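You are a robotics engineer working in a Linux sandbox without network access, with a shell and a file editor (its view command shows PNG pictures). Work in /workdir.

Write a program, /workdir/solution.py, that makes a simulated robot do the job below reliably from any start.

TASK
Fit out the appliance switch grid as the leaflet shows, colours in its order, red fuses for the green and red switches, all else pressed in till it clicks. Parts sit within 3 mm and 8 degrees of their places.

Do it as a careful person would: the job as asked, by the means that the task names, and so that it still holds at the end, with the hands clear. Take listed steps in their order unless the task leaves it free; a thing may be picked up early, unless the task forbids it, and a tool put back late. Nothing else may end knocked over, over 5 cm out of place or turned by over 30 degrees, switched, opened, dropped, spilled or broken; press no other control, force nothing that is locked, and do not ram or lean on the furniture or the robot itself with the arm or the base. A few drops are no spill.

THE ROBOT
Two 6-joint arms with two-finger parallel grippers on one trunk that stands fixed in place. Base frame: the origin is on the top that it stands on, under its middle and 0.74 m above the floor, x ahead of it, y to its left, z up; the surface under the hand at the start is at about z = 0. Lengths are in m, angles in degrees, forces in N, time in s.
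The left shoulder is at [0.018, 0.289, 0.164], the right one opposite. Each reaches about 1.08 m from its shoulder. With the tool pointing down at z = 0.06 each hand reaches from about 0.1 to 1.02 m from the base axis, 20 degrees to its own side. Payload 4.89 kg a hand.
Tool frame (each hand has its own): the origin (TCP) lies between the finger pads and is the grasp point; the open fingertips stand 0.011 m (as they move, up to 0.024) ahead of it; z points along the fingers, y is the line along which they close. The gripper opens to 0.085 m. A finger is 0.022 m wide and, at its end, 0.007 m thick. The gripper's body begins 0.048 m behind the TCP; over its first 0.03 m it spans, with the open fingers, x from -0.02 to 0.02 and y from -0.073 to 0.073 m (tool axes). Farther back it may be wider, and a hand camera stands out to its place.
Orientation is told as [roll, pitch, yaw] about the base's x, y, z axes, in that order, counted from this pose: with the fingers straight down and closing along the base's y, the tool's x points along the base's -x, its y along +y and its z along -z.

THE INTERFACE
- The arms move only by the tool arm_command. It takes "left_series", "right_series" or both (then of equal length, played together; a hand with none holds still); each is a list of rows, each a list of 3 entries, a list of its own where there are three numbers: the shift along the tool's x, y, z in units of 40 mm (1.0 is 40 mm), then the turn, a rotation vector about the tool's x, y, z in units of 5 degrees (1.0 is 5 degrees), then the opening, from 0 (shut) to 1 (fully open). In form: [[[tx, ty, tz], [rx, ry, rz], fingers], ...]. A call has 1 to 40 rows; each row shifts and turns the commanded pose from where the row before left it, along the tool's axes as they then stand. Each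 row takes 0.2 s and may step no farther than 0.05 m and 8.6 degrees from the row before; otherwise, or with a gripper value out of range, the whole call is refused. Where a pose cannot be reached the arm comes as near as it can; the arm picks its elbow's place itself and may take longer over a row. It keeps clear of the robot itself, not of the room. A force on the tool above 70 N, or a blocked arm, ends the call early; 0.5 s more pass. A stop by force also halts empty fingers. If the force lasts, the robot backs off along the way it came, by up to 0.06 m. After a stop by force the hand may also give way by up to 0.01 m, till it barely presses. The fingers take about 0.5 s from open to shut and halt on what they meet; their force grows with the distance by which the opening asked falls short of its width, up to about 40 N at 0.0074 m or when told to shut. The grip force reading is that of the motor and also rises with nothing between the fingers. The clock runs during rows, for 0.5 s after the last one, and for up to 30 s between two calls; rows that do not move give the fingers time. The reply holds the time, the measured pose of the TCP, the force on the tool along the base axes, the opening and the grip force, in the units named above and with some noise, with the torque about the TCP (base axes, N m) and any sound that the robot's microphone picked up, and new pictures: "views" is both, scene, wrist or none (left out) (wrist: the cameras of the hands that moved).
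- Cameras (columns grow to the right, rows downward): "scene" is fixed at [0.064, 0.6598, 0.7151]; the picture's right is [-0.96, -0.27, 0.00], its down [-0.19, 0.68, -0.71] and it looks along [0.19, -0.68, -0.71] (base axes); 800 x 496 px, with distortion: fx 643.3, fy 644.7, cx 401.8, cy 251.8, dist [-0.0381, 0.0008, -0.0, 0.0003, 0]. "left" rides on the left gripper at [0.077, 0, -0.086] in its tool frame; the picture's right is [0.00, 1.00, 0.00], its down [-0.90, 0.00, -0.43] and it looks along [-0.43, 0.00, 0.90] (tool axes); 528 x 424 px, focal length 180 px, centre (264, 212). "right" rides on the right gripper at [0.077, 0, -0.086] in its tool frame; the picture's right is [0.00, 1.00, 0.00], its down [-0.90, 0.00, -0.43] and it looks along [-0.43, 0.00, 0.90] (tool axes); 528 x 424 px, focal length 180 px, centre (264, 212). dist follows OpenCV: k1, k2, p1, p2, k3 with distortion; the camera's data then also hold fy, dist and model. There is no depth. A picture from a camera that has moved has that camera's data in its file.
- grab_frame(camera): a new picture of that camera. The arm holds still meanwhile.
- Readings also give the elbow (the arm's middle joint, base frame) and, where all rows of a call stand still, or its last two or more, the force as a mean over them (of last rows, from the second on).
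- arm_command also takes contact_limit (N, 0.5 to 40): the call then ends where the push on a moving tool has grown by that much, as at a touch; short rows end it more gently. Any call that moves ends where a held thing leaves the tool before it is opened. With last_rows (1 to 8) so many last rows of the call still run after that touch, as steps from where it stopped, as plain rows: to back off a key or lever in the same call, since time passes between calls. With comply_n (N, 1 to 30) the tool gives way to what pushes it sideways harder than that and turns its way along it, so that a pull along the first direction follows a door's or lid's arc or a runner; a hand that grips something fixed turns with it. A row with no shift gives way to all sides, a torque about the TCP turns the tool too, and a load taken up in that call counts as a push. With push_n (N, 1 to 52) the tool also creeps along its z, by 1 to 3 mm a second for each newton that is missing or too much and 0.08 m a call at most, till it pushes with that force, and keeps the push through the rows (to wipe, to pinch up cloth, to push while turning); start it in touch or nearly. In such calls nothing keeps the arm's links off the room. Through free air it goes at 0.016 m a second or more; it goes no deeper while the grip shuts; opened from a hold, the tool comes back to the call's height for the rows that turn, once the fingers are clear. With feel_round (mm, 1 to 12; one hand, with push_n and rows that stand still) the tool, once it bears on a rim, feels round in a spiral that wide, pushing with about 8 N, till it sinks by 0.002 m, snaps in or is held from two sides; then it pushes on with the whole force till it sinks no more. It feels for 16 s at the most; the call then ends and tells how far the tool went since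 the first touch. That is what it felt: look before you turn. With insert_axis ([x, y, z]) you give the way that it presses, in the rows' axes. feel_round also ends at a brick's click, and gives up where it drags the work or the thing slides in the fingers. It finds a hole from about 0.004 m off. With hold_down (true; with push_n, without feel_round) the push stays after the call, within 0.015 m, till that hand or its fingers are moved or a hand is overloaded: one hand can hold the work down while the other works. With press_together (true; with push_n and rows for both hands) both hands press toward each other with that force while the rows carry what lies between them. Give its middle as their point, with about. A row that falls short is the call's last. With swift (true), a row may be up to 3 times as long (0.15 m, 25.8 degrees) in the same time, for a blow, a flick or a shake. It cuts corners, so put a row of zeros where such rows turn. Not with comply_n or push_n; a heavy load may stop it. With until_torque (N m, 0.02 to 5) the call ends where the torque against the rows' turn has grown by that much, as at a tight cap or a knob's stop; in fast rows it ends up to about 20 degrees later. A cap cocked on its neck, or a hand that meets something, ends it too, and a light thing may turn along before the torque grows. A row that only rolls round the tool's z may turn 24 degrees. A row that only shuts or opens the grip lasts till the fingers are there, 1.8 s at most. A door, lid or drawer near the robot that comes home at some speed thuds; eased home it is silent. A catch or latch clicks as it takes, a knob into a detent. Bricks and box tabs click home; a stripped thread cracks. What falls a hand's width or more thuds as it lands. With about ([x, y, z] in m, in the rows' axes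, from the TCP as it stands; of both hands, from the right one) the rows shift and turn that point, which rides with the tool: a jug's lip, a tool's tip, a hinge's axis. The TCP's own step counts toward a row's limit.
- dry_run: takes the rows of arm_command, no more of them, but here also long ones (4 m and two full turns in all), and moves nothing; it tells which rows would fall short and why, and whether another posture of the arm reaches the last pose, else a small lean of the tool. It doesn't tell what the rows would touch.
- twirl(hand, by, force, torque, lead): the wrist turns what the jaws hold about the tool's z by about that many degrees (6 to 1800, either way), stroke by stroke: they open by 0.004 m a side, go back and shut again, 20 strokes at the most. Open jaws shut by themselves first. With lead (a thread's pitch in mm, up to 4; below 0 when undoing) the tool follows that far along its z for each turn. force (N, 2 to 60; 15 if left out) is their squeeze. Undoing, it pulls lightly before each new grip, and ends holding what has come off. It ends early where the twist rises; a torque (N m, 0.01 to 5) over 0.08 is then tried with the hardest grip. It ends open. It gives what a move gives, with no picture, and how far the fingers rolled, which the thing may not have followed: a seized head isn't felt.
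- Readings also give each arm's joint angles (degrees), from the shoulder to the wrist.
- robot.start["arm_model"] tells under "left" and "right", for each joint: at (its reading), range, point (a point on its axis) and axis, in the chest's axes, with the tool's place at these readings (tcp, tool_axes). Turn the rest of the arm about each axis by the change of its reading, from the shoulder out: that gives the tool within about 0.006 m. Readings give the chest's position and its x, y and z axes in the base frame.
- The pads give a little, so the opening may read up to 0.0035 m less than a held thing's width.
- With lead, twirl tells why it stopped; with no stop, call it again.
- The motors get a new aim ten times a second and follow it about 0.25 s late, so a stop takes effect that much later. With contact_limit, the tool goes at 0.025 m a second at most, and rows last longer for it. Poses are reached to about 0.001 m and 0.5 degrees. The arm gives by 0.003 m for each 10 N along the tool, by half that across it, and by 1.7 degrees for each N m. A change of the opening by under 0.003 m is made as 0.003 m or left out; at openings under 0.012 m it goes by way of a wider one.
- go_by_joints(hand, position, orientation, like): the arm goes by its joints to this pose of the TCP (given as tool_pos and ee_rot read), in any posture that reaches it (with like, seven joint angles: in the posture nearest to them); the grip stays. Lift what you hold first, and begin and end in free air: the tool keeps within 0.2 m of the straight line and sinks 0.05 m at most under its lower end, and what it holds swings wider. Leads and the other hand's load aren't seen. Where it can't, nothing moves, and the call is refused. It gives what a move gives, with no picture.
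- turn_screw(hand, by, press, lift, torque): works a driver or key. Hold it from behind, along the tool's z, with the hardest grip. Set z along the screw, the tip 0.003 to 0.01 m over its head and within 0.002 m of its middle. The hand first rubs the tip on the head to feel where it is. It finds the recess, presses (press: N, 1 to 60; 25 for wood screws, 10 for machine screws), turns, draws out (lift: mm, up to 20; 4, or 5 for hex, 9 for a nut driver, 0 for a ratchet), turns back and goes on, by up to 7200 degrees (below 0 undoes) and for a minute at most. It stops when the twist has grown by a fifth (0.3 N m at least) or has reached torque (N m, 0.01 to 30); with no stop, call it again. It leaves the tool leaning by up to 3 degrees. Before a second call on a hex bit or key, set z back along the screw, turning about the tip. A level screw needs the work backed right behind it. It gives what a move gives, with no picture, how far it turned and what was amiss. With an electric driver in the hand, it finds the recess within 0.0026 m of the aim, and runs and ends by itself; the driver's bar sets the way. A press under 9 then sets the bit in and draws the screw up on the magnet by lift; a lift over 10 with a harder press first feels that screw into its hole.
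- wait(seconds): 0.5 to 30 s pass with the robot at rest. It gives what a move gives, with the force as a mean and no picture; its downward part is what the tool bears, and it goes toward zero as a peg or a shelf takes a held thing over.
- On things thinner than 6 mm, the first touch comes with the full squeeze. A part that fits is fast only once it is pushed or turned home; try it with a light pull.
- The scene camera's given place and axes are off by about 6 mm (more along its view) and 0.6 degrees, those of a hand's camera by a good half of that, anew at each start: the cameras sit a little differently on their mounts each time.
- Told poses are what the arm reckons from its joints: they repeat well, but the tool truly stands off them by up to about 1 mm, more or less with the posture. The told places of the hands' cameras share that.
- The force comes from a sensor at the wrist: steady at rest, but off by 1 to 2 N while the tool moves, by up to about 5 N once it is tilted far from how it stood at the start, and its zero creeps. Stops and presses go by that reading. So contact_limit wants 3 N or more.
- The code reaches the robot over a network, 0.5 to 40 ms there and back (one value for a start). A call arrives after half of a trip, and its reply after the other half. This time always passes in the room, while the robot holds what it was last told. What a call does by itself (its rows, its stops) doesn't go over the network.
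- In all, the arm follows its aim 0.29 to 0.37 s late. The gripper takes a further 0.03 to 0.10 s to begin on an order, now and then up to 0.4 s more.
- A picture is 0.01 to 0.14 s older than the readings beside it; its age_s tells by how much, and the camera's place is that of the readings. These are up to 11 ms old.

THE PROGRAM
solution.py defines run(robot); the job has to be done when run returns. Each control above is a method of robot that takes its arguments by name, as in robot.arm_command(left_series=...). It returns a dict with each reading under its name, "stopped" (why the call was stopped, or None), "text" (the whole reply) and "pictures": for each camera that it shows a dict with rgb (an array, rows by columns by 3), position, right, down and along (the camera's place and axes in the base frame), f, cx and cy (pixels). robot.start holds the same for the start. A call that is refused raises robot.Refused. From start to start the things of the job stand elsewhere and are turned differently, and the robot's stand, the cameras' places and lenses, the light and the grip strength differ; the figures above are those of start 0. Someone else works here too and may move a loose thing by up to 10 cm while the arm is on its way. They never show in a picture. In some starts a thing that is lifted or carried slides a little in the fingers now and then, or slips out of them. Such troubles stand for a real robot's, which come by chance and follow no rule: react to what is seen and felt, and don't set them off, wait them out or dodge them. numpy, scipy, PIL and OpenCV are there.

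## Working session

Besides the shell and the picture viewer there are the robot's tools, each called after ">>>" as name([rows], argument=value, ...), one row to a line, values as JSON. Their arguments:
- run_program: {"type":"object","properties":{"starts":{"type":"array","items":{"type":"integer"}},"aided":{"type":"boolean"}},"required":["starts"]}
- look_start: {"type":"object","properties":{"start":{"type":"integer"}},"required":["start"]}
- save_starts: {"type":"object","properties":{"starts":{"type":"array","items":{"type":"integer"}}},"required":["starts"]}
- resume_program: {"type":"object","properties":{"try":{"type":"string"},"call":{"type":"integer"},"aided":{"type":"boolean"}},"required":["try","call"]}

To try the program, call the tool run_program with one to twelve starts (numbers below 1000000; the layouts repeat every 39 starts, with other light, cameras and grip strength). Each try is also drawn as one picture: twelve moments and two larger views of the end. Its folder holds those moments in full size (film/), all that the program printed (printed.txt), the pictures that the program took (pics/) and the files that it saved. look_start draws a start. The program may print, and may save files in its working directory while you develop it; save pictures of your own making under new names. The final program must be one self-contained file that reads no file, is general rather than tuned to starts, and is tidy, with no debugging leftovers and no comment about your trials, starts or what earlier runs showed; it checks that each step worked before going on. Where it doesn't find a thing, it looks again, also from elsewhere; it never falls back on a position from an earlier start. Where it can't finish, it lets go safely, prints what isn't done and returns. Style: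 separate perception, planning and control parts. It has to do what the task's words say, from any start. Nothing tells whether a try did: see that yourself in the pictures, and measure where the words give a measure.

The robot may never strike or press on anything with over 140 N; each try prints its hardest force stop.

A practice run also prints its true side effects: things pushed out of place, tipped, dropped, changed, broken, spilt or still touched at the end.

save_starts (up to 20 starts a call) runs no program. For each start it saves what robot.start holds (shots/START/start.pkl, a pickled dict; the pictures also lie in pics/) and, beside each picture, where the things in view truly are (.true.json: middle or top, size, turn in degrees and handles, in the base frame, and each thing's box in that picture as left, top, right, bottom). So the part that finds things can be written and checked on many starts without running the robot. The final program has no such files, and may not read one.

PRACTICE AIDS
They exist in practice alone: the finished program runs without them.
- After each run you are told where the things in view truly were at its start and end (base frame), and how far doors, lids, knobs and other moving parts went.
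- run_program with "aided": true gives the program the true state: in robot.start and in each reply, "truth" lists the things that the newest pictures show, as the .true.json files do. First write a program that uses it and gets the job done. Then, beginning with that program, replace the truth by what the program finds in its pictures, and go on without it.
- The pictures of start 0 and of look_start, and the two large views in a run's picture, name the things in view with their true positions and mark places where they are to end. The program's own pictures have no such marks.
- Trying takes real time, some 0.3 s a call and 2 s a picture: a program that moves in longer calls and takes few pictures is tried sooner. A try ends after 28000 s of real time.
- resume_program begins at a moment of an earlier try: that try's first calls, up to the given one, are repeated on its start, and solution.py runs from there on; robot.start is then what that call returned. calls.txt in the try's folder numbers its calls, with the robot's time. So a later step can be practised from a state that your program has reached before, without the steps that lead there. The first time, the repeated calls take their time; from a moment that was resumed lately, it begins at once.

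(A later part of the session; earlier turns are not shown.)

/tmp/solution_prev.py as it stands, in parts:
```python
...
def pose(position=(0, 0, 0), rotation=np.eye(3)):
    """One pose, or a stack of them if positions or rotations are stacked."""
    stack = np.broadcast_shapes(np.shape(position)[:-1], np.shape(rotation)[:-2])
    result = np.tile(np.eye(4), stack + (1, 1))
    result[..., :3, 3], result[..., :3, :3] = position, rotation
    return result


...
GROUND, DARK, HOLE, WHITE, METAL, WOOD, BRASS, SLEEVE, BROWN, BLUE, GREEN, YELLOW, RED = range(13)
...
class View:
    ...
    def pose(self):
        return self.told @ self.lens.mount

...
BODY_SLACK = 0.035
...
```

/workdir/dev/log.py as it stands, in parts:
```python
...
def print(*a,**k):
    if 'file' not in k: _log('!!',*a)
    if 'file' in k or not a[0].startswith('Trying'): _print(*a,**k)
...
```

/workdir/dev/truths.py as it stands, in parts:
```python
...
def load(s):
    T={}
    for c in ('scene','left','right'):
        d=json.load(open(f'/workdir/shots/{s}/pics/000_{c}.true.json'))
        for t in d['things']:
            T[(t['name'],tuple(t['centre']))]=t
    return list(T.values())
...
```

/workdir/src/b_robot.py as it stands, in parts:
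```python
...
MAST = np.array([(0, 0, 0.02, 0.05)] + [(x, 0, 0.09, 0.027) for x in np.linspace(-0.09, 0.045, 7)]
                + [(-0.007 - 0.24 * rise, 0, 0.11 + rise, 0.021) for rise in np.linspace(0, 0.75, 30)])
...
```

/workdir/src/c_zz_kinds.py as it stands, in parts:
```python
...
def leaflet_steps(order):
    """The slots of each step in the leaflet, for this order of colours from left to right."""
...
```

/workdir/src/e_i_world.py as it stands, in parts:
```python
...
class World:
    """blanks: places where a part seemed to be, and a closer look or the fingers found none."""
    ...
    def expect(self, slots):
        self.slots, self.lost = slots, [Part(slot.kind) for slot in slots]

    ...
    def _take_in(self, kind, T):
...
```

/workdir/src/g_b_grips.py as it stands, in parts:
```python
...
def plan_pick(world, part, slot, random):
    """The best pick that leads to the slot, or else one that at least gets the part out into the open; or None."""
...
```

```bash
cd /workdir/dev && ls world*.pkl | tr '\n' ' '; sed -n 1,40p truths.py; grep -n "def survey_data" -A12 lib.py; sed -n 1,200p ../src/c_zz_kinds.py
```

```text
world103.pkl world104.pkl world115.pkl world78.pkl world79.pkl world92.pkl world93.pkl world94.pkl world98.pkl world99.pkl import json,glob,sys
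def load(s):
    T={}
    for c in ('scene','left','right'):
        d=json.load(open(f'/workdir/shots/{s}/pics/000_{c}.true.json'))
        for t in d['things']:
            T[(t['name'],tuple(t['centre']))]=t
    return list(T.values())
if __name__=='__main__':
    for s in map(int,sys.argv[1:]):
        print('---',s)
        for t in sorted(load(s),key=lambda t:t['name']):
            print(' ',t['name'],t['centre'],t['size'],t['yaw'],t['tilt'],t['foot_top_z'],{k:v for k,v in t.items() if k not in('name','centre','size','yaw','tilt','foot_top_z','box')} or '')
67:def survey_data(s,run='015'):
68-    """calibrated views of a survey run, cached"""
69-    name=f'{run}_start{s}' if os.path.exists(f'/workdir/runs/{run}_start{s}') else glob.glob(f'/workdir/runs/*_start{s}')[-1].split('/')[-1]
70-    V=load_views(name); f=f'/workdir/runs/{name}/cache.pkl'
71-    if not os.path.exists(f):
72-        B,q=find_board(V[:10]); L,ql=find_leaflet(V[:10],B); balance_white(V[:10],L)
73-        sh=Shape(box_solids()+board_solids()[:2],5*MM)
74-        VB=[v for v in V if v.sees(apply(B,np.array([(x,y,.05) for x in(-.05,.05) for y in(-.05,.05)]))).sum()>=3 and np.linalg.norm(v.eye-B[:3,3])<0.45]
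75-        B=calibrate(sh,VB,B); L=levelled(refine(Shape(leaflet_solids(),8*MM),V,L[None],firmness(LEVEL/30*(30,30,1,1,1,30)))[0])
76-        pickle.dump((B,L,{v.side:(v.lens.mount,v.lens.gains) for v in V}),open(f,'wb'))
77-    B,L,M=pickle.load(open(f,'rb'))
78-    for v in V: v.lens.mount,v.lens.gains=M[v.side]
79-    colour_layer.cache_clear(); edge_layer.cache_clear()
# ----------------------------------------------------------------------------
# The kit: how each kind of part is found, held and fitted
# ----------------------------------------------------------------------------

HALF_FINGER, LEAST_DEPTH = 11, 6
HALF_TURNS = pose(rotation=np.array([np.eye(3), turn(Z, 180)]))
ALL_TURNS = pose(rotation=np.array([turn(Z, angle) for angle in range(0, 360, 15)]))
FLIPS = pose(rotation=np.array([np.eye(3), turn(X, 180), turn(Y, 180), turn(Z, 180)]))


@dataclass(eq=False)
class Grip:
    """The tool's pose in a part's frame, the width between the fingers, how far they reach down the faces that
    they pinch, and how well the grip serves."""
    pose: np.ndarray
    width: float
    depth: float = 0.0
    merit: float = 0.0


def grips(width, closing, approach, tips, depths, merits):
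    """The grips, with the camera on either side, that put the middle of the fingertips at these places."""
    places = np.array(tips) * MM - approach * fingertip(width * MM)
    axes = [np.column_stack([np.cross(across, approach), across, approach]) for across in (closing, -closing)]
    return [Grip(T, width * MM, depth * MM, merit) for own in axes
            for T, depth, merit in zip(pose(places, own), depths, merits)]


def top_grips(width, top, depth, merit=34, closing=X, shifts=(0,)):
    """Grips from above with the fingertips this deep under the top."""
    tips = [(0, shift, top - depth) for shift in shifts]
    return grips(width, closing, -Z, tips, [depth] * len(tips), merit - np.abs(shifts) / 8)


def patch(*spans):
    """Points spread over a block, given by ranges; a single number is a width about zero."""
    ranges = [span if np.ndim(span) else (-span / 2, span / 2) for span in spans]
    return grid(*(np.linspace(a, b, 1 + math.ceil(abs(b - a) / 1.5)) for a, b in ranges)).reshape(-1, 3)


def under_fingers(points, tips, approach, sideways, margin):
    """For each place of the fingertips, which points lie between the fingers, grown by a margin."""
    return ((points @ approach < (tips @ approach)[:, None] + margin)
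            & (np.abs(points @ sideways - (tips @ sideways)[:, None]) < HALF_FINGER + margin))


def face_grips(width, closing, face, spare=None, rib=None):
    """All fair ways to pinch two faces that lie this far apart, given by the points midway between them.

    spare: points that a grip has to leave free for a handover; rib: points that stand out of the faces."""
    result, middle, full = [], face.mean(axis=0), min(len(face), 160)
    for angle in range(0, 360, 15):
        approach = turn(closing, angle) @ np.roll(closing, 1)
        sideways = np.cross(closing, approach)
        deep, wide = (np.ptp(face @ axis) / 2 for axis in (approach, sideways))
        shifts = np.arange(0, wide + 7, 3)
        steps = grid(np.arange(2 - deep, min(deep + 5, 30 - deep), 2.5), np.union1d(shifts, -shifts)).reshape(-1, 2)
        tips = middle + steps @ [approach, sideways]
        covered = functools.partial(under_fingers, tips=tips, approach=approach, sideways=sideways)
        firm, safe = (np.minimum(covered(face, margin=margin).sum(axis=1) / full, 1) for margin in (-1.5, -3.5))
        merits = 5 * np.sqrt(firm) + 3 * np.sqrt(safe) - np.linalg.norm(tips, axis=1) / 12
        if spare is not None:
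            merits += 14 * ~covered(spare, margin=1.5).any(axis=1)
        fair = firm > 0.2 if rib is None else (firm > 0.2) & ~covered(rib, margin=1.5).any(axis=1)
        depths = tips @ approach - np.where(covered(face, margin=-1.5), face @ approach, np.inf).min(axis=1)
        merits -= 1.5 * np.maximum(LEAST_DEPTH - depths, 0)
        result += grips(width, closing, approach, tips[fair], depths[fair], merits[fair])
    return result


@dataclass(eq=False)
class Handling:
    """fitting: the grips by which the part goes in; lifting: further grips that will get it off the table;
    engage: how far above its seat the part first meets a rim; push: the force to seat it through the grip;
    press: the opening and the level at which fingertips press it till it clicks, if it clicks."""
    fitting: list
    lifting: list
    symmetries: np.ndarray
    engage: float
    push: float
    press: tuple = None


def module_handling(foot):
    body, flange, head, above = (np.add(span, foot) for span in ((3, 24), (24, 26.8), (26.8, 38), (24, 60)))
    lifting = (face_grips(32, X, patch(0, 23.2, body), patch(0, 26, above), patch(0, 26, flange))
               + face_grips(23.2, Y, patch(32, 0, body), patch(44, 0, above), patch(40, 0, flange))
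               + face_grips(30, X, patch(0, 21.6, head), rib=patch(0, 26, flange))
               + face_grips(21.6, Y, patch(30, 0, head), rib=patch(40, 0, flange)))
    fitting = top_grips(30, foot + 38, 9.3) + top_grips(21.6, foot + 38, 9.3, 24, Y)
    return Handling(fitting, lifting, HALF_TURNS, 24 * MM, 45, (33 * MM, (foot + 26.8) * MM))


SWITCH_HANDLING, HOLDER_HANDLING = module_handling(-22), module_handling(-19)
PLATE_HANDLING = Handling(top_grips(58.2, 5, 7.5, shifts=(0, 20, -20, 40, -40)),
                          face_grips(58.2, X, patch(0, 146, 10)) + face_grips(10, Z, patch((16, 29), 146, 0)),
                          FLIPS, 11 * MM, 12, (38 * MM, 5 * MM))
FUSE_HANDLING = Handling(top_grips(6.3, 12.4, 8.4), face_grips(6.3, X, patch(0, 0, 24.8), patch(0, 22, (3, 35))),
                         np.vstack([ALL_TURNS, ALL_TURNS @ FLIPS[1]]), 11 * MM, 5)
CAP_HANDLING = Handling(top_grips(15.8, 8.7, 10.7) + top_grips(15.8, 8.7, 7.3, 30),
                        face_grips(15.8, X, patch(0, 0, 17.4), patch(0, 26, (0.5, 35)))
                        + face_grips(17.4, Z, patch(11, 11, 0)),
                        ALL_TURNS, 14 * MM, 28, (0.0, 8.7 * MM))
STRIP_HANDLING = Handling(top_grips(14, 13, 8, shifts=(0, 10, -10, 20, -20, 30, -30)),
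                          face_grips(14, X, patch(0, 112, (-5, 13)), patch(0, 14, 60))
                          + face_grips(26, Z, patch(7, 90, 0), patch(60, 14, 0))
                          + [grip for side in SIGNS for grip in face_grips(
                              18, Z, patch(14, (side * 45, side * 56), (4, 4)), patch(60, 14, 0), patch(7, 90, 0))],
                          HALF_TURNS[:1], 8 * MM, 28, (0.0, 13 * MM))


@dataclass(eq=False)
class Kind:
    """tilts, spins: the ways the part may lie; mark: a spot inside it of its telling material;
    reach: how far from a promising place that spot may be; homes: its places on the board at the outset;
    family: the colours that such parts come in; slim: whether it is too thin to be judged from one picture."""
    name: str
    solids: list
    handling: Handling
    tilts: tuple
    spins: tuple
    material: int
    reach: float
    mark: tuple = (0, 0, 0)
    homes: tuple = ()
    family: tuple = ()
    slim: bool = False

    def __post_init__(self):
        plain = [solid for solid in self.solids if solid.material not in (HOLE, BRASS)]
        self.shape, self.rough = Shape(self.solids), Shape(plain, 7 * MM)
        self.half = bounds(self.solids)[1]
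        self.blocks = [block for block in (bounds([solid]) for solid in plain) if block[1].min() > 0.5 * MM]
        self.radius = np.linalg.norm(self.half)
        self.mark = np.array(self.mark) * MM
        corners = [solid.rims.reshape(-1, 3) for solid in plain]
        self.skin = np.unique(np.vstack(corners + [Shape(plain, 14 * MM).points]).round(4), axis=0)
        spans = [np.linspace(3 * MM - half, half - 3 * MM, 2 + int(half / (11 * MM))) for half in self.half]
        self.balls = grid(*spans, [4 * MM]).reshape(-1, 4)
        yaws = np.linspace(0, 360, max(18, round(self.radius / 0.0014)), endpoint=False)
        self.rotations = np.array([turn(Z, yaw) @ turn(Y, tilt) @ turn(Z, spin) for tilt in self.tilts
                                   for spin in (self.spins if tilt % 180 else [0]) for yaw in yaws])


SWITCH_COLOURS = (BLUE, GREEN, YELLOW, RED)
MODULE_LIES = dict(tilts=(0, 30, 62, 86, 110, 145, 180), spins=np.arange(0, 180, 22.5), reach=12 * MM)
SWITCHES = {colour: Kind(COLOUR_NAMES[colour] + " switch", switch_solids(colour), SWITCH_HANDLING,
                         material=colour, mark=(0, 0, 19), family=SWITCH_COLOURS, **MODULE_LIES)
            for colour in SWITCH_COLOURS}
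HOLDER = Kind("fuse holder", holder_solids(), HOLDER_HANDLING, material=DARK, **MODULE_LIES)
PLATE = Kind("cover plate", plate_solids(), PLATE_HANDLING, (0,), (0,), WHITE, 75 * MM,
             homes=((120, -200, 24), (120, 200, 24)))
FUSES = {colour: Kind(COLOUR_NAMES[colour] + " fuse", fuse_solids(), FUSE_HANDLING, (0, 60, 90), (0,), colour, 8 * MM,
                      homes=tuple((-50, y, 24.5) for y in RACK_HOLES), family=(RED, BROWN), slim=True)
         for colour in (RED, BROWN)}
CAP = Kind("fuse cap", cap_solids(), CAP_HANDLING, (0, 50, 90, 130, 180), (0,), DARK, 10 * MM)


def strip_kind(colours):
    return Kind("name strip", strip_solids(colours), STRIP_HANDLING, (0, 90, 180), (0, 180), WHITE, 52 * MM,
                mark=(0, 0, 4), homes=((130, 0, 25),))


@dataclass(eq=False)
class Slot:
    """A place in the box, as the pose of the seated part in the board's frame."""
    kind: Kind
    seat: np.ndarray
    done: bool = False
    attempts: int = 0


def leaflet_steps(order):
    """The slots of each step in the leaflet, for this order of colours from left to right."""
    def row(kinds, x, z):
        return [Slot(kind, pose(np.array([x, y, z]) * MM)) for kind, y in zip(kinds, COLUMNS)]

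    fuses = [FUSES[RED if colour in (GREEN, RED) else BROWN] for colour in order]
    return [row([SWITCHES[colour] for colour in order], SWITCH_ROW, 46),
            row([HOLDER] * 4, FUSE_ROW, 43),
            [Slot(PLATE, pose(np.array([x, 0, RIM + 5]) * MM)) for x in (SWITCH_ROW, FUSE_ROW)],
            row(fuses, FUSE_ROW, 63.5),
            row([CAP] * 4, FUSE_ROW, 71),
            [Slot(strip_kind(order), pose((RIM + 5) * MM * Z))]]
```

```bash
cd /workdir/dev && cat > t55.py <<'P'
from rv import *
NEW=MAST.copy()
OLD=np.array([(x, y, 0.03, 0.04) for x in (-0.02, 0.015) for y in (-0.02, 0.02)]+ [(-0.045 - 0.25 * rise, 0, 0.05 + rise, 0.025) for rise in np.linspace(0, 0.8, 25)])+(0,0,0,BODY_SLACK-MAST_SLACK)
import lib
def quick_world(run):
    D=pickle.load(open(f'/workdir/runs/{run}/events.pkl','rb')); e=[e for e in D['events'] if e[0]=='update'][0]; info=e[6]
    W=World(info['board'],info['leaflet'],D['cloth']); W.expect([x for st in leaflet_steps((BLUE,GREEN,YELLOW,RED)) for x in st]); K={p.kind.name:p.kind for p in W.lost}
    for n,T in e[5]: W._take_in(K[n],T)
    return W
if __name__=='__main__':
  for run in sys.argv[1:]:
    try: W=quick_world(run)
    except Exception as ex: print(run,'skip'); continue
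    out=[]
    for slot in W.slots:
        parts=[p for p in W.loose if p.kind is slot.kind]
        if parts:
            part=parts[0]; x,y=part.pose[:2,3]
            if (x<0.17 and abs(y)<0.2) or y>0.24 or y<-0.3:
                res=[]
                for M in (OLD,NEW):
                    lib.MAST=M; r=plan_pick(W,part,slot,np.random.default_rng(0)); res.append((r.side[0],round(r.merit)) if r else None)
                if res[0] is None or res[1] is None or abs(res[0][1]-res[1][1])>2: out.append(f'{slot.kind.name}({x*1000:.0f},{y*1000:.0f}):{res}')
            W.loose.remove(part)
        slot.done=True
    print(run,' '.join(out),flush=True)
P
(python t55.py $(ls ../runs | grep '^02[02]_') > /tmp/a.txt 2>&1 &) ; timeout 560 python t55.py $(ls ../runs | grep '^02[34]_'); cat /tmp/a.txt
```

```text
023_start157 
023_start174 
023_start179 
023_start182 
023_start187 
023_start189 
024_start172 
024_start176 
024_start181 fuse holder(279,364):[('r', 35), ('r', 30)]
024_start185 
024_start191 
024_start193 
020_start117 skip
020_start118 skip
020_start119 skip
020_start120 
020_start121 
020_start122 
020_start123 
```

```bash
cd /workdir && sleep 60; cat /tmp/a.txt; f(){ echo "== $1"; sed -n "$2p" runs/024_start$1/log.txt | cut -c1-170; }; f 172 197,215; f 191 246,268; f 191 322,338; f 185 78,92; f 176 1,10
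```

```text
020_start117 skip
020_start118 skip
020_start119 skip
020_start120 
020_start121 
020_start122 
020_start123 
020_start124 skip
020_start125 yellow switch(173,379):[None, None]
020_start126 skip
022_start157 
022_start164 yellow switch(173,379):[None, None]
022_start177 
022_start184 
== 172
[360 692s 1283r p108]   board d -0.2 -0.2 0.4 -0.1 0.1 -0.1
[360 692s 1283r p108]   clicked False
[360 692s 1283r p108]   confirm brown fuse 0.56 d 0.1 -0.2 0.4 0.2 -0.2 0.0
[360 692s 1285r p108] PICK red fuse left at 239.2 -165.8 29.6 5.6 -9.9 -83.5 w 6.3 open 20.3 merit 52 tilt 10
[363 699s 1291r p109]   confirm red fuse 0.35 d 0.0 1.2 -0.0 -0.0 0.1 -0.2
[365 703s 1295r p109]   feel left -0.1 -0.2 0.5 -0.0 -0.1 -0.0 F 0 -0 1
[366 704s 1297r p109]   shut 0.0 F 0 -0 7
[368 707s 1302r p109] !! Trying again: the fingers did not get the red fuse
[376 723s 1316r p112]   board d 0.6 0.8 2.6 0.2 0.1 0.1
[400 763s 1349r p123]    credit red fuse 0.32>0.26 241.7 -165.0 24.4 0.0 -0.0 0.4
[400 763s 1349r p123]    credit red fuse 0.00>0.00 242.0 -207.0 24.4 0.0 -0.0 0.4
[400 763s 1350r p123]    credit red fuse 0.40>0.32 241.6 -165.1 24.4 2.1 180.0 0.0
[400 763s 1350r p123]    credit red fuse 0.39>0.32 241.5 -165.1 24.4 -0.0 -0.0 140.4
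[400 763s 1355r p123]    credit red fuse 0.32>0.26 241.0 -165.5 24.4 -23.9 -178.4 0.0
[400 763s 1356r p123]    credit red fuse 0.40>0.32 241.6 -165.0 24.4 1.9 180.0 0.0
[400 763s 1357r p123] update 11 views [ 0.11 -0.29] [ 0.37 -0.03] 9s lost [] new [('red fuse', '241.6 -165.0 24.4 1.9 180.0 0.0')]
[400 763s 1359r p123] PICK brown fuse left at 242.5 -249.1 24.4 -0.0 0.0 179.6 w 6.3 open 20.3 merit 52 tilt 0
[403 780s 1370r p124]   confirm brown fuse 0.31 d -0.6 -0.8 -0.0 0.0 0.0 0.0
[405 784s 1373r p124]   feel left 0.4 0.4 0.1 -0.0 0.0 -0.2 F 0 0 1
== 191
[466 935s 1361r p141] PICK red fuse left at 239.5 -167.4 25.2 -47.2 -80.8 -47.5 w 6.3 open 20.3 merit 21 tilt 0
[469 941s 1366r p142]   confirm red fuse 0.18 d 0.1 1.4 -0.0 -0.0 -0.0 0.6
[471 946s 1369r p142]   feel left -0.5 -0.3 -0.6 -0.1 0.1 -0.1 F 0 0 -0
[472 947s 1371r p142]   shut 6.4 F 2 2 -0
[473 949s 1375r p143] HANDOVER from left
[478 958s 1387r p145]   fit_held red fuse 0.31 d 1.1 -0.2 7.0 0.0 -0.5 0.0
[480 962s 1392r p145]   feel left -0.2 -0.1 -0.3 0.1 -0.3 -0.0 F 1 -3 -3
[481 963s 1393r p145]   shut 0.0 F 0 -3 -3
[490 978s 1412r p147]   fit_held red fuse 0.21 d -0.9 0.3 -4.3 -0.0 -0.0 -0.0
[492 982s 1416r p147]   feel left 0.5 -0.4 0.0 -0.1 -0.0 0.1 F 0 -4 -4
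[493 983s 1417r p147]   shut 0.0 F 1 -4 -4
[502 998s 1434r p149]   fit_held red fuse 0.34 d 1.1 -0.4 8.1 0.0 8.1 0.0
[504 1002s 1438r p149]   feel left -0.1 0.2 0.6 -0.1 -0.2 -0.1 F 1 -3 -4
[505 1003s 1440r p149]   shut 0.0 F 1 -4 -3
[507 1006s 1443r p149] !! Trying again: the other hand cannot take the red fuse
[508 1006s 1444r p149]   shut 5.9 F -1 -1 -0
[508 1006s 1444r p149] PUTDOWN left
[513 1021s 1459r p149]    text: stopped in row 22 (left hand): touch
[513 1021s 1459r p149]   feel left -0.0 0.5 6.9 -0.1 0.1 0.1 F -0 -0 0
[523 1039s 1474r p152]   board d -0.4 -0.9 0.9 0.1 0.1 -0.0
[547 1084s 1511r p163]    credit red fuse 0.00>0.00 238.6 -166.2 24.4 0.0 0.0 0.4
[547 1084s 1511r p163]    credit red fuse 0.00>0.00 238.9 -208.2 24.4 0.0 -0.0 -179.6
[547 1084s 1511r p163]    credit red fuse 0.00>0.00 239.2 -250.2 24.4 -0.0 -0.0 0.4
== 191
[615 1226s 1729r p182]   push 28  went -0.1 -0.2 -1.3 -0.1 -0.0 -0.1 F -2 -2 4 z 94.3 94.4
[617 1228s 1733r p183]   board d 0.1 0.1 0.9 -0.0 0.1 -0.1
[617 1228s 1733r p183]   clicked True
[617 1228s 1736r p183] PICK fuse cap left at 189.6 -257.1 7.9 -2.7 90.1 -9.3 w 15.8 open 29.8 merit 27 tilt 8
[620 1236s 1743r p184]   confirm fuse cap 0.37 d 0.2 0.8 -0.0 0.0 -0.0 -0.1
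[622 1240s 1747r p184]   feel left -0.4 0.7 -0.2 -0.1 -0.3 -0.0 F -0 -0 1
[623 1241s 1748r p184]   shut 15.6 F -1 -0 0
[624 1244s 1753r p185]   fit_held fuse cap 0.31 d 0.0 0.3 0.1 0.0 23.5 178.5
[624 1244s 1753r p185] HANDOVER from left
[624 1244s 1754r p185] !! Trying again: the other hand cannot take the fuse cap
[625 1245s 1758r p185]   shut 15.6 F -0 0 -1
[625 1245s 1758r p185] PUTDOWN left
[628 1255s 1777r p185]    text: stopped in row 21 (left hand): touch
[628 1255s 1777r p185]   feel left 0.6 -1.2 8.1 0.0 0.2 -0.2 F -0 0 1
[638 1273s 1797r p188]   board d -0.1 -0.8 0.7 0.1 0.1 -0.1
[660 1319s 1842r p198]    credit fuse cap 0.51>0.51 525.4 109.8 8.0 -118.0 -16.7 117.7
[660 1319s 1842r p198]    credit fuse cap 0.51>0.51 525.4 109.7 7.9 4.3 -90.0 -6.5
== 185
[208 416s 608r p69]    text: heard: snap
[209 418s 610r p69]   push 45  went 0.0 -0.1 -14.2 0.1 0.1 -0.1 F 1 -1 0 z 78.3 78.3
[211 420s 613r p70]   board d 0.1 -0.1 0.3 0.0 0.1 0.0
[211 420s 613r p70]   clicked True
[211 420s 620r p70] PICK fuse holder right at 326.5 226.2 31.6 -1.4 -0.8 0.3 w 30.0 open 44.0 merit 53 tilt 2
[216 437s 632r p71]   confirm fuse holder 0.67 d -1.2 1.7 0.0 0.3 0.0 -0.9
[218 442s 636r p71]   feel left -0.5 0.5 -0.3 0.3 -0.1 -0.1 F 0 0 0
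[219 443s 637r p71]   shut 0.0 F 0 0 0
[221 446s 640r p71] !! Trying again: the fingers did not get the fuse holder
[229 460s 654r p74]   board d -0.8 1.1 0.6 0.0 0.1 0.1
[253 500s 692r p85]    credit fuse holder 0.54>0.54 272.2 217.3 32.4 0.3 -0.3 1.3
[253 500s 692r p85] update 11 views [0.2 0.1] [0.46 0.36] 4s lost [] new [('fuse holder', '272.2 217.3 32.4 0.3 -0.3 1.3')]
[253 500s 700r p85] PICK fuse holder right at 272.2 217.3 32.4 0.3 -0.3 1.3 w 30.0 open 44.0 merit 53 tilt 0
[256 514s 710r p86]   confirm fuse holder 0.79 d -0.2 0.2 -0.0 -0.2 0.0 -0.4
[258 519s 713r p86]   feel left 0.3 0.3 -0.2 -0.2 -0.1 -0.0 F -0 0 -0
== 176
[94 165s 336r p43] update 32 views [ 0.1  -0.43] [0.54 0.35] 155s lost [] new []
[94 165s 341r p43] PICK blue switch left at 477.6 26.8 19.4 84.7 0.6 -32.7 w 32.0 open 52.0 merit 31 tilt 11
[99 207s 368r p44]   confirm blue switch 0.57 d 1.0 -0.2 -0.0 -0.2 -0.0 -0.0
[101 211s 372r p44]   feel left -0.6 -0.0 -0.2 0.2 0.2 -0.2 F 0 0 1
[102 213s 374r p44]   shut 33.9 F 0 0 3
[103 215s 377r p45] !! Trying again: the blue switch is out of the grip
[104 216s 378r p45]   shut 33.9 F -0 0 -0
[104 216s 378r p45] PUTDOWN left
[107 225s 388r p45]    text: stopped in row 20 (left hand): touch
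[107 225s 388r p45]   feel left 0.7 -1.4 8.6 -0.1 -0.1 0.1 F 0 0 0
```

```bash
cd /workdir/dev && sed -n 1,230p ../src/e_h_parts.py; python - <<'P'
import pickle,glob,numpy as np
for d in sorted(glob.glob('/workdir/runs/02[2-4]_*')):
    E=pickle.load(open(d+'/events.pkl','rb'))['events']
    print(d[-3:],' '.join(f"{e[1][0]}{e[3][1,3]*1000:.0f}:{e[4]:.2f}" for e in E if e[0]=='first' and e[1].endswith('fuse')))
P
```

```text
# ----------------------------------------------------------------------------
# Perception: the loose parts
# ----------------------------------------------------------------------------

LOOSE = np.array([4 * MM] * 3 + [15.0] * 3)
SNUG = np.array([0.3 * MM] * 3 + [0.7] * 3)
SLIDING = np.array([1.5 * MM, 0, 3 * MM, 0, 6.0, 0])
RANGE_ERROR = 3 * MM
CONVINCING, DOUBTFUL, FAINT = 0.36, 0.26, 0.18


class Surroundings:
    """What is known to be there: it bears the parts, and may hide them."""
    STEP, CORNER = 2 * MM, np.array([-0.2, -1.0])

    def __init__(self, solids):
        self.solids = solids
        heights = np.zeros((1000, 600), np.float32)
        for solid in sorted(solids, key=lambda solid: solid.rims[..., 2].max()):
            outline = np.int32(16 * (solid.rims.reshape(-1, 3)[:, :2] - self.CORNER) / self.STEP)
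            top = BOARD_TOP * MM if solid.material == HOLE else solid.rims[..., 2].max()
            cv2.fillConvexPoly(heights, cv2.convexHull(outline), float(top), shift=4)
        self.heights = cv2.erode(heights, np.ones((3, 3)))

    def floor(self, points):
        return sample(self.heights, (points[..., :2] - self.CORNER) / self.STEP)

    def dropped(self, kind, rotations, places):
        """The heights at which the part comes to rest, for each rotation at each of its places."""
        skins = np.float32(kind.skin @ np.swapaxes(rotations, 1, 2))
        return np.array([(self.floor(own[:, None] + skin) - skin[:, 2]).max(axis=1)
                         for own, skin in zip(np.float32(places), skins)])

    def cover(self, spot):
        near = [solid for solid in self.solids if np.all(solid.rims.min(axis=(0, 1)) < spot + 0.13)
                and np.all(solid.rims.max(axis=(0, 1)) > spot - 0.13)]
        return Shape(near or self.solids[:1], 1.0)


def best_views(views, spot, size, cover, count):
    """The views that show a spot largest and whole, from unlike directions."""
    around = spot + size * grid([-1, 0, 1], [-1, 0, 1], [0]).reshape(-1, 3)
    rays = np.array([spot - view.eye for view in views])
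    shown = [(view.sees(around) & (cover.cast(view.eye[None], around - view.eye)[0] > 0.9)).mean() for view in views]
    merits, chosen = np.square(shown) * np.clip(-unit(rays)[:, 2], 0, 0.7) / dot(rays, rays), []
    while len(chosen) < count and merits.max() > 0.5:
        best = merits.argmax()
        chosen.append(views[best])
        merits = merits * np.clip(np.linalg.norm(unit(rays) - unit(rays[best]), axis=1) / 0.6, 0.4, 1)
        merits[best] = 0
    return chosen


def fullest_colour(views, points):
    """The colour that the views show at these points, with most weight on where it is fullest."""
    logs = np.log(np.vstack([view.colours(points) + 8 for view in views]))
    return np.exp(np.average(logs, axis=0, weights=logs.var(axis=1) + 1e-9)) - 8


def hollowness(kind, views, poses):
    """For each pose: above zero if the part's hole looks darker than its rim, below zero if it does not."""
    evidence, seen = np.zeros((2, len(poses)))
    for hole in (solid.rims[0] for solid in kind.solids if solid.material == HOLE):
        middle = hole.mean(axis=0)
        rings = [apply(poses, middle + scale * (hole - middle)) for scale in (0.3, 1.45)]
        for view in views:
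            facing = dot(unit(view.eye - rings[0][:, 0]), poses[:, :3, 2]) * np.sign(middle[2])
            weights = np.maximum(facing, 0) ** 2 * view.sees(rings[1]).all(axis=1)
            inner, rim = (np.percentile(view.colours(ring).mean(axis=2), 40, axis=1) + 8 for ring in rings)
            evidence += weights * np.clip(np.log(rim / inner) - 0.25, -0.25, 0.5)
            seen += weights
    return evidence / np.maximum(seen, 0.6)


def polish(kind, views, poses, cover, hold=firmness(LOOSE), expected=None, favour=0.0):
    """Fits the part from each of these poses, with some favour for the first.

    Returns the best fit and the share of it that the views bear out."""
    poses = refine(kind.shape, views, poses, hold, cover=cover, expected=expected)
    found, due = support(kind.shape, views, poses, cover)
    shares = found / (0.8 * due + 0.2 * due.max() + 10) / (0.7 if kind.slim else 1)
    best = (shares + 0.3 * hollowness(kind, views, poses) + favour * (np.arange(len(poses)) == 0)).argmax()
    return poses[best], shares[best]


def colour_match(kind, views, T):
    """From 0 to 1, how far the part at this pose has the colour of its kind."""
    if kind.material == DARK:
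        inner = apply(T, 0.55 * kind.half * grid(*[[-1, 0, 1]] * 3).reshape(-1, 3))
        colours = np.vstack([view.colours(inner)[view.sees(inner)] for view in views])
        return min(likeness(colours, DARK).sum() / (0.62 * len(colours) + 1), 1.0)
    if kind.material not in kind.family:
        return 1.0
    colour = fullest_colour(views, apply(T, kind.mark + np.outer([-2.5, 0, 2.5], MM * Z)))
    return float(kind.family[likeness(colour, list(kind.family)).argmax()] == kind.material)


def locate(kind, views, spot, reach, around):
    """The best pose, however the part may lie, with its mark within reach of a spot; and its share."""
    cover = around.cover(spot)
    views = best_views(views, spot, 0.7 * kind.radius, cover, 6)
    if not views:
        return pose(spot), 0.0
    step = np.clip(kind.radius / 8, 2 * MM, 4 * MM)
    offsets = grid(*[np.arange(-round(reach / step), round(reach / step) + 1) * step] * 2, [0.0]).reshape(-1, 3)
    places = spot + offsets[np.linalg.norm(offsets, axis=1) < reach + step / 2] - (kind.rotations @ kind.mark)[:, None]
    places[..., 2] = around.dropped(kind, kind.rotations, places)
    scores = sweep(kind.rough, views[:3], kind.rotations, places, step / (3 * MM))
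    turns = np.argsort(-scores.max(axis=1))[:12]
    starts = pose(places[turns, scores[turns].argmax(axis=1)], kind.rotations[turns])
    T, share = polish(kind, views, polish(kind, views, starts, cover)[0] @ FLIPS, cover)
    return settled(kind, T, around), share * colour_match(kind, views, T)


def confirm(kind, views, poses, around, freedom, by_colour=False):
    """The part's pose near the best of these expected ones, and its share."""
    spot = poses[0, :3, 3]
    cover = around.cover(spot)
    views = best_views(views, spot, 0.7 * kind.radius, cover, 6)
    if not views:
        return poses[0], 0.0
    T, share = polish(kind, views, poses, cover, firmness(freedom))
    return settled(kind, T, around), share * (colour_match(kind, views, T) if by_colour else 1.0)


def settled(kind, T, around):
    """The pose of a round part, whose tilt is hard to see, as it would rest if it is nearly upright or flat."""
    axis = T[:3, 2]
    level = Z * np.sign(axis[2]) if abs(axis[2]) > 0.7 else unit(axis * (1, 1, 0))
    if not kind.solids[0].round or axis @ level < math.cos(math.radians(10)):
        return T
    T = pose(T[:3, 3], Rotation.from_rotvec(np.cross(axis, level)).as_matrix() @ T[:3, :3])
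    rise = around.dropped(kind, T[None, :3, :3], T[None, None, :3, 3])[0, 0] - T[2, 3]
    return shifted(T, rise * Z) if abs(rise) < (6.5 if kind.slim else 3) * MM else T


def fit_held(kind, view, expected, tool, fingers, doubt):
    """The pose of a part between the fingers of this tool, and its share.

    It is taken to be within doubt of the expected pose, unless the view shows clearly that it has slid."""
    views, cover, axes = [view.bared()], Shape(fingers, 1.0), tool[:3, :3]
    blur = np.append(unit(expected[:3, 3] - view.eye), np.zeros(3)) * RANGE_ERROR

    def fitted(starts, freedom):
        """The fit, its share, and the pose that is left once the view's error of range is taken out."""
        spread = np.linalg.inv(firmness(freedom, axes))
        hold = np.linalg.inv(spread + np.outer(blur, blur))
        T, share = polish(kind, views, starts, cover, hold, expected, favour=0.03)
        return T, share, nudged(expected, spread @ hold @ pose_errors(T, expected))

    slides = np.arange(-10, 11, 1.5) * MM
    offsets = grid(slides, [0.0], slides).reshape(-1, 3)
    rotations = np.array([turn(axes[:, 1], angle) @ expected[:3, :3] for angle in range(-32, 33, 8)])
    places = expected[:3, 3] + offsets @ axes.T
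    scores = sweep(kind.shape, views, rotations, places, 1.0)
    scores -= np.abs(scores).max() * 10 * np.linalg.norm(offsets, axis=1)
    turns = np.argsort(-scores.max(axis=1))[:4]
    starts = np.vstack([expected[None], pose(places[scores[turns].argmax(axis=1)], rotations[turns])])
    stayed, slid = fitted(starts[:1], doubt), fitted(starts, doubt + SLIDING)
    T, share, held = slid if slid[1] > (1.2 + 0.02 * difference(slid[0], expected)[1]) * stayed[1] + 0.03 else stayed
    flipped = polish(kind, views, T @ FLIPS, cover, firmness(SNUG), favour=0.07)[0]
    return most_like(most_like(held @ FLIPS, flipped) @ kind.handling.symmetries, expected), share


def corner_layer(view, blur):
    """High where clear edges of unlike directions lie close together."""
    edges = edge_layer(view, 0)
    edges = edges * np.linalg.norm(edges, axis=2, keepdims=True) ** 2
    return blurred(np.linalg.norm(edges, axis=2), blur) - np.linalg.norm(blurred(edges, blur), axis=2)


def promise_map(kind, views, places, around):
    """For a grid of places, how much the views show the kind's telling material there, with corners about it."""
    core = kind.half.min()
    heights = np.linspace(core, kind.half[2] + kind.mark[2], 3)[:, None, None] + around.floor(places)
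    points, sums = places + heights[..., None] * Z, np.zeros((4, *heights.shape))
    for view in views:
        rays = points - view.eye
        shown = view.sees(points) & (unit(rays)[..., 2] < -0.6)
        seen, weights = points[shown], 0.04 / dot(rays, rays)[shown]
        tone = likeness(view.colours(seen), kind.material)
        corners = np.sqrt(np.abs(sample(corner_layer(view, 5 + 4 * (core > 10 * MM)), view.project(seen))))
        sums[:, shown] += [weights * tone, weights, weights ** 2 * corners, weights ** 2]
    tone, corners = (np.array([blurred(level, core / (7 * MM)) for level in mean])
                     for mean in (sums[0] / (sums[1] + 0.1), sums[2] / (sums[3] + 0.02)))
    best = (tone * corners).max(axis=0)
    return best * np.where(best == ndimage.maximum_filter(best, 5), 1, 0.4)


def footprint(skin, T, points, margin):
    """Whether points lie within the outline of a thing with this skin, as seen from above."""
    outline = cv2.convexHull(np.float32(apply(T, skin)[:, :2]))[:, 0]
    outward = unit(np.roll(outline, -1, axis=0) - outline) @ [[0, -1], [1, 0]]
    return (points[..., :2] @ outward.T - dot(outline, outward)).max(axis=-1) < margin


def search(kind, count, views, places, allowed, around, hints, credit):
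    """The poses of up to so many parts of a kind: near the hinted stacks of poses, or at allowed places of a grid.

    credit: gives what a find's share counts for."""
    promise, finds = promise_map(kind, views, places, around) * allowed, {}

    def note(T, share):
        if share > DOUBTFUL and allowed.flat[np.linalg.norm((places - T[:3, 3])[..., :2], axis=-1).argmin()]:
            share = credit(T, share)
            rivals = [key for key, other in finds.items() if footprint(kind.skin, other, T[:3, 3], kind.half.min() / 2)]
            if share > max([DOUBTFUL] + rivals):
                for rival in rivals:
                    del finds[rival]
                finds[share] = T
                promise[footprint(kind.skin, T, places, 2 * MM) & (share > CONVINCING)] = 0

    for poses in hints:
        note(*confirm(kind, views, poses, around, LOOSE, by_colour=True))
        note(*locate(kind, views, apply(poses[0], kind.mark), kind.reach, around))
    for _ in range(14 + 9 * count):
        if promise.max() < 0.006 or sum(share > CONVINCING for share in finds) >= count:
            break
        spot = places[np.unravel_index(promise.argmax(), promise.shape)]
        promise[np.linalg.norm(places - spot, axis=-1) < 0.9 * kind.reach] = 0
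        T, share = locate(kind, views, spot + (around.floor(spot) + kind.half[2]) * Z, kind.reach, around)
        if share > FAINT and np.linalg.norm((apply(T, kind.mark) - spot)[:2]) > 0.7 * kind.reach:
            T, share = max((T, share), locate(kind, views, apply(T, kind.mark), kind.reach, around),
                           key=lambda find: find[1])
        note(T, share)
    return [finds[share] for share in sorted(finds, reverse=True)[:count]]
157 b-116:0.00 b-158:0.52 r-116:0.53 b-200:0.53 r-242:0.40
164 b-15:0.00 b-57:0.49 r-15:0.41 b-99:0.54 r-141:0.47
177 b-115:0.00 b-157:0.47 r-115:0.38 b-199:0.53 r-240:0.42
184 b-116:0.00 b-157:0.33 r-116:0.32 b-200:0.32 r-241:0.36
190 b-65:0.00 b-107:0.53 r-65:0.30 b-149:0.54 r-191:0.47
192 b-65:0.00 b-107:0.32 r-65:0.28 b-149:0.39 r-191:0.39
157 b-116:0.00 b-158:0.52 r-116:0.52 b-200:0.53 r-242:0.46
174 b-66:0.00 b-108:0.49 r-66:0.38 b-150:0.49 r-192:0.50
179 b-115:0.00 b-157:0.39 r-115:0.37 b-199:0.42 r-241:0.35
182 b-114:0.00 b-156:0.31 r-114:0.17 r-198:0.00 r-240:0.29 b-114:0.00 b-198:0.39 r-114:0.17 r-115:0.42
187 b-115:0.00 b-157:0.45 r-115:0.35 b-199:0.46 r-241:0.40
189 b-115:0.00 b-157:0.37 r-115:0.33 b-199:0.43 r-241:0.35
172 b-165:0.00 b-207:0.18 b-249:0.32 r-165:0.20 r-207:0.00 r-291:0.26 b-165:0.00 b-207:0.18 b-291:0.00 r-165:0.20 r-207:0.00 r-291:0.26 r-291:0.41 r-90:0.30 r-165:0.35 r-90:0.30 r-291:0.41 r-165:0.35 r124:0.34 r-83:0.27 b-207:0.48
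176 b-165:0.00 b-207:0.44 r-165:0.32 b-249:0.52 r-291:0.36
181 b-64:0.00 b-106:0.52 r-64:0.45 b-148:0.58 r-190:0.45
185 b-115:0.00 b-157:0.40 r-115:0.34 b-199:0.39 r-241:0.33
191 b-165:0.00 b-207:0.32 r-165:0.21 r-249:0.00 r-291:0.32 b-165:0.00 b-249:0.37 r-165:0.21 r-167:0.33 r-167:0.33 r-167:0.33
193 b-165:0.00 b-207:0.27 r-165:0.23 r-249:0.00 r-291:0.28 b-165:0.00 b-249:0.35 r-165:0.23 r-166:0.45
```

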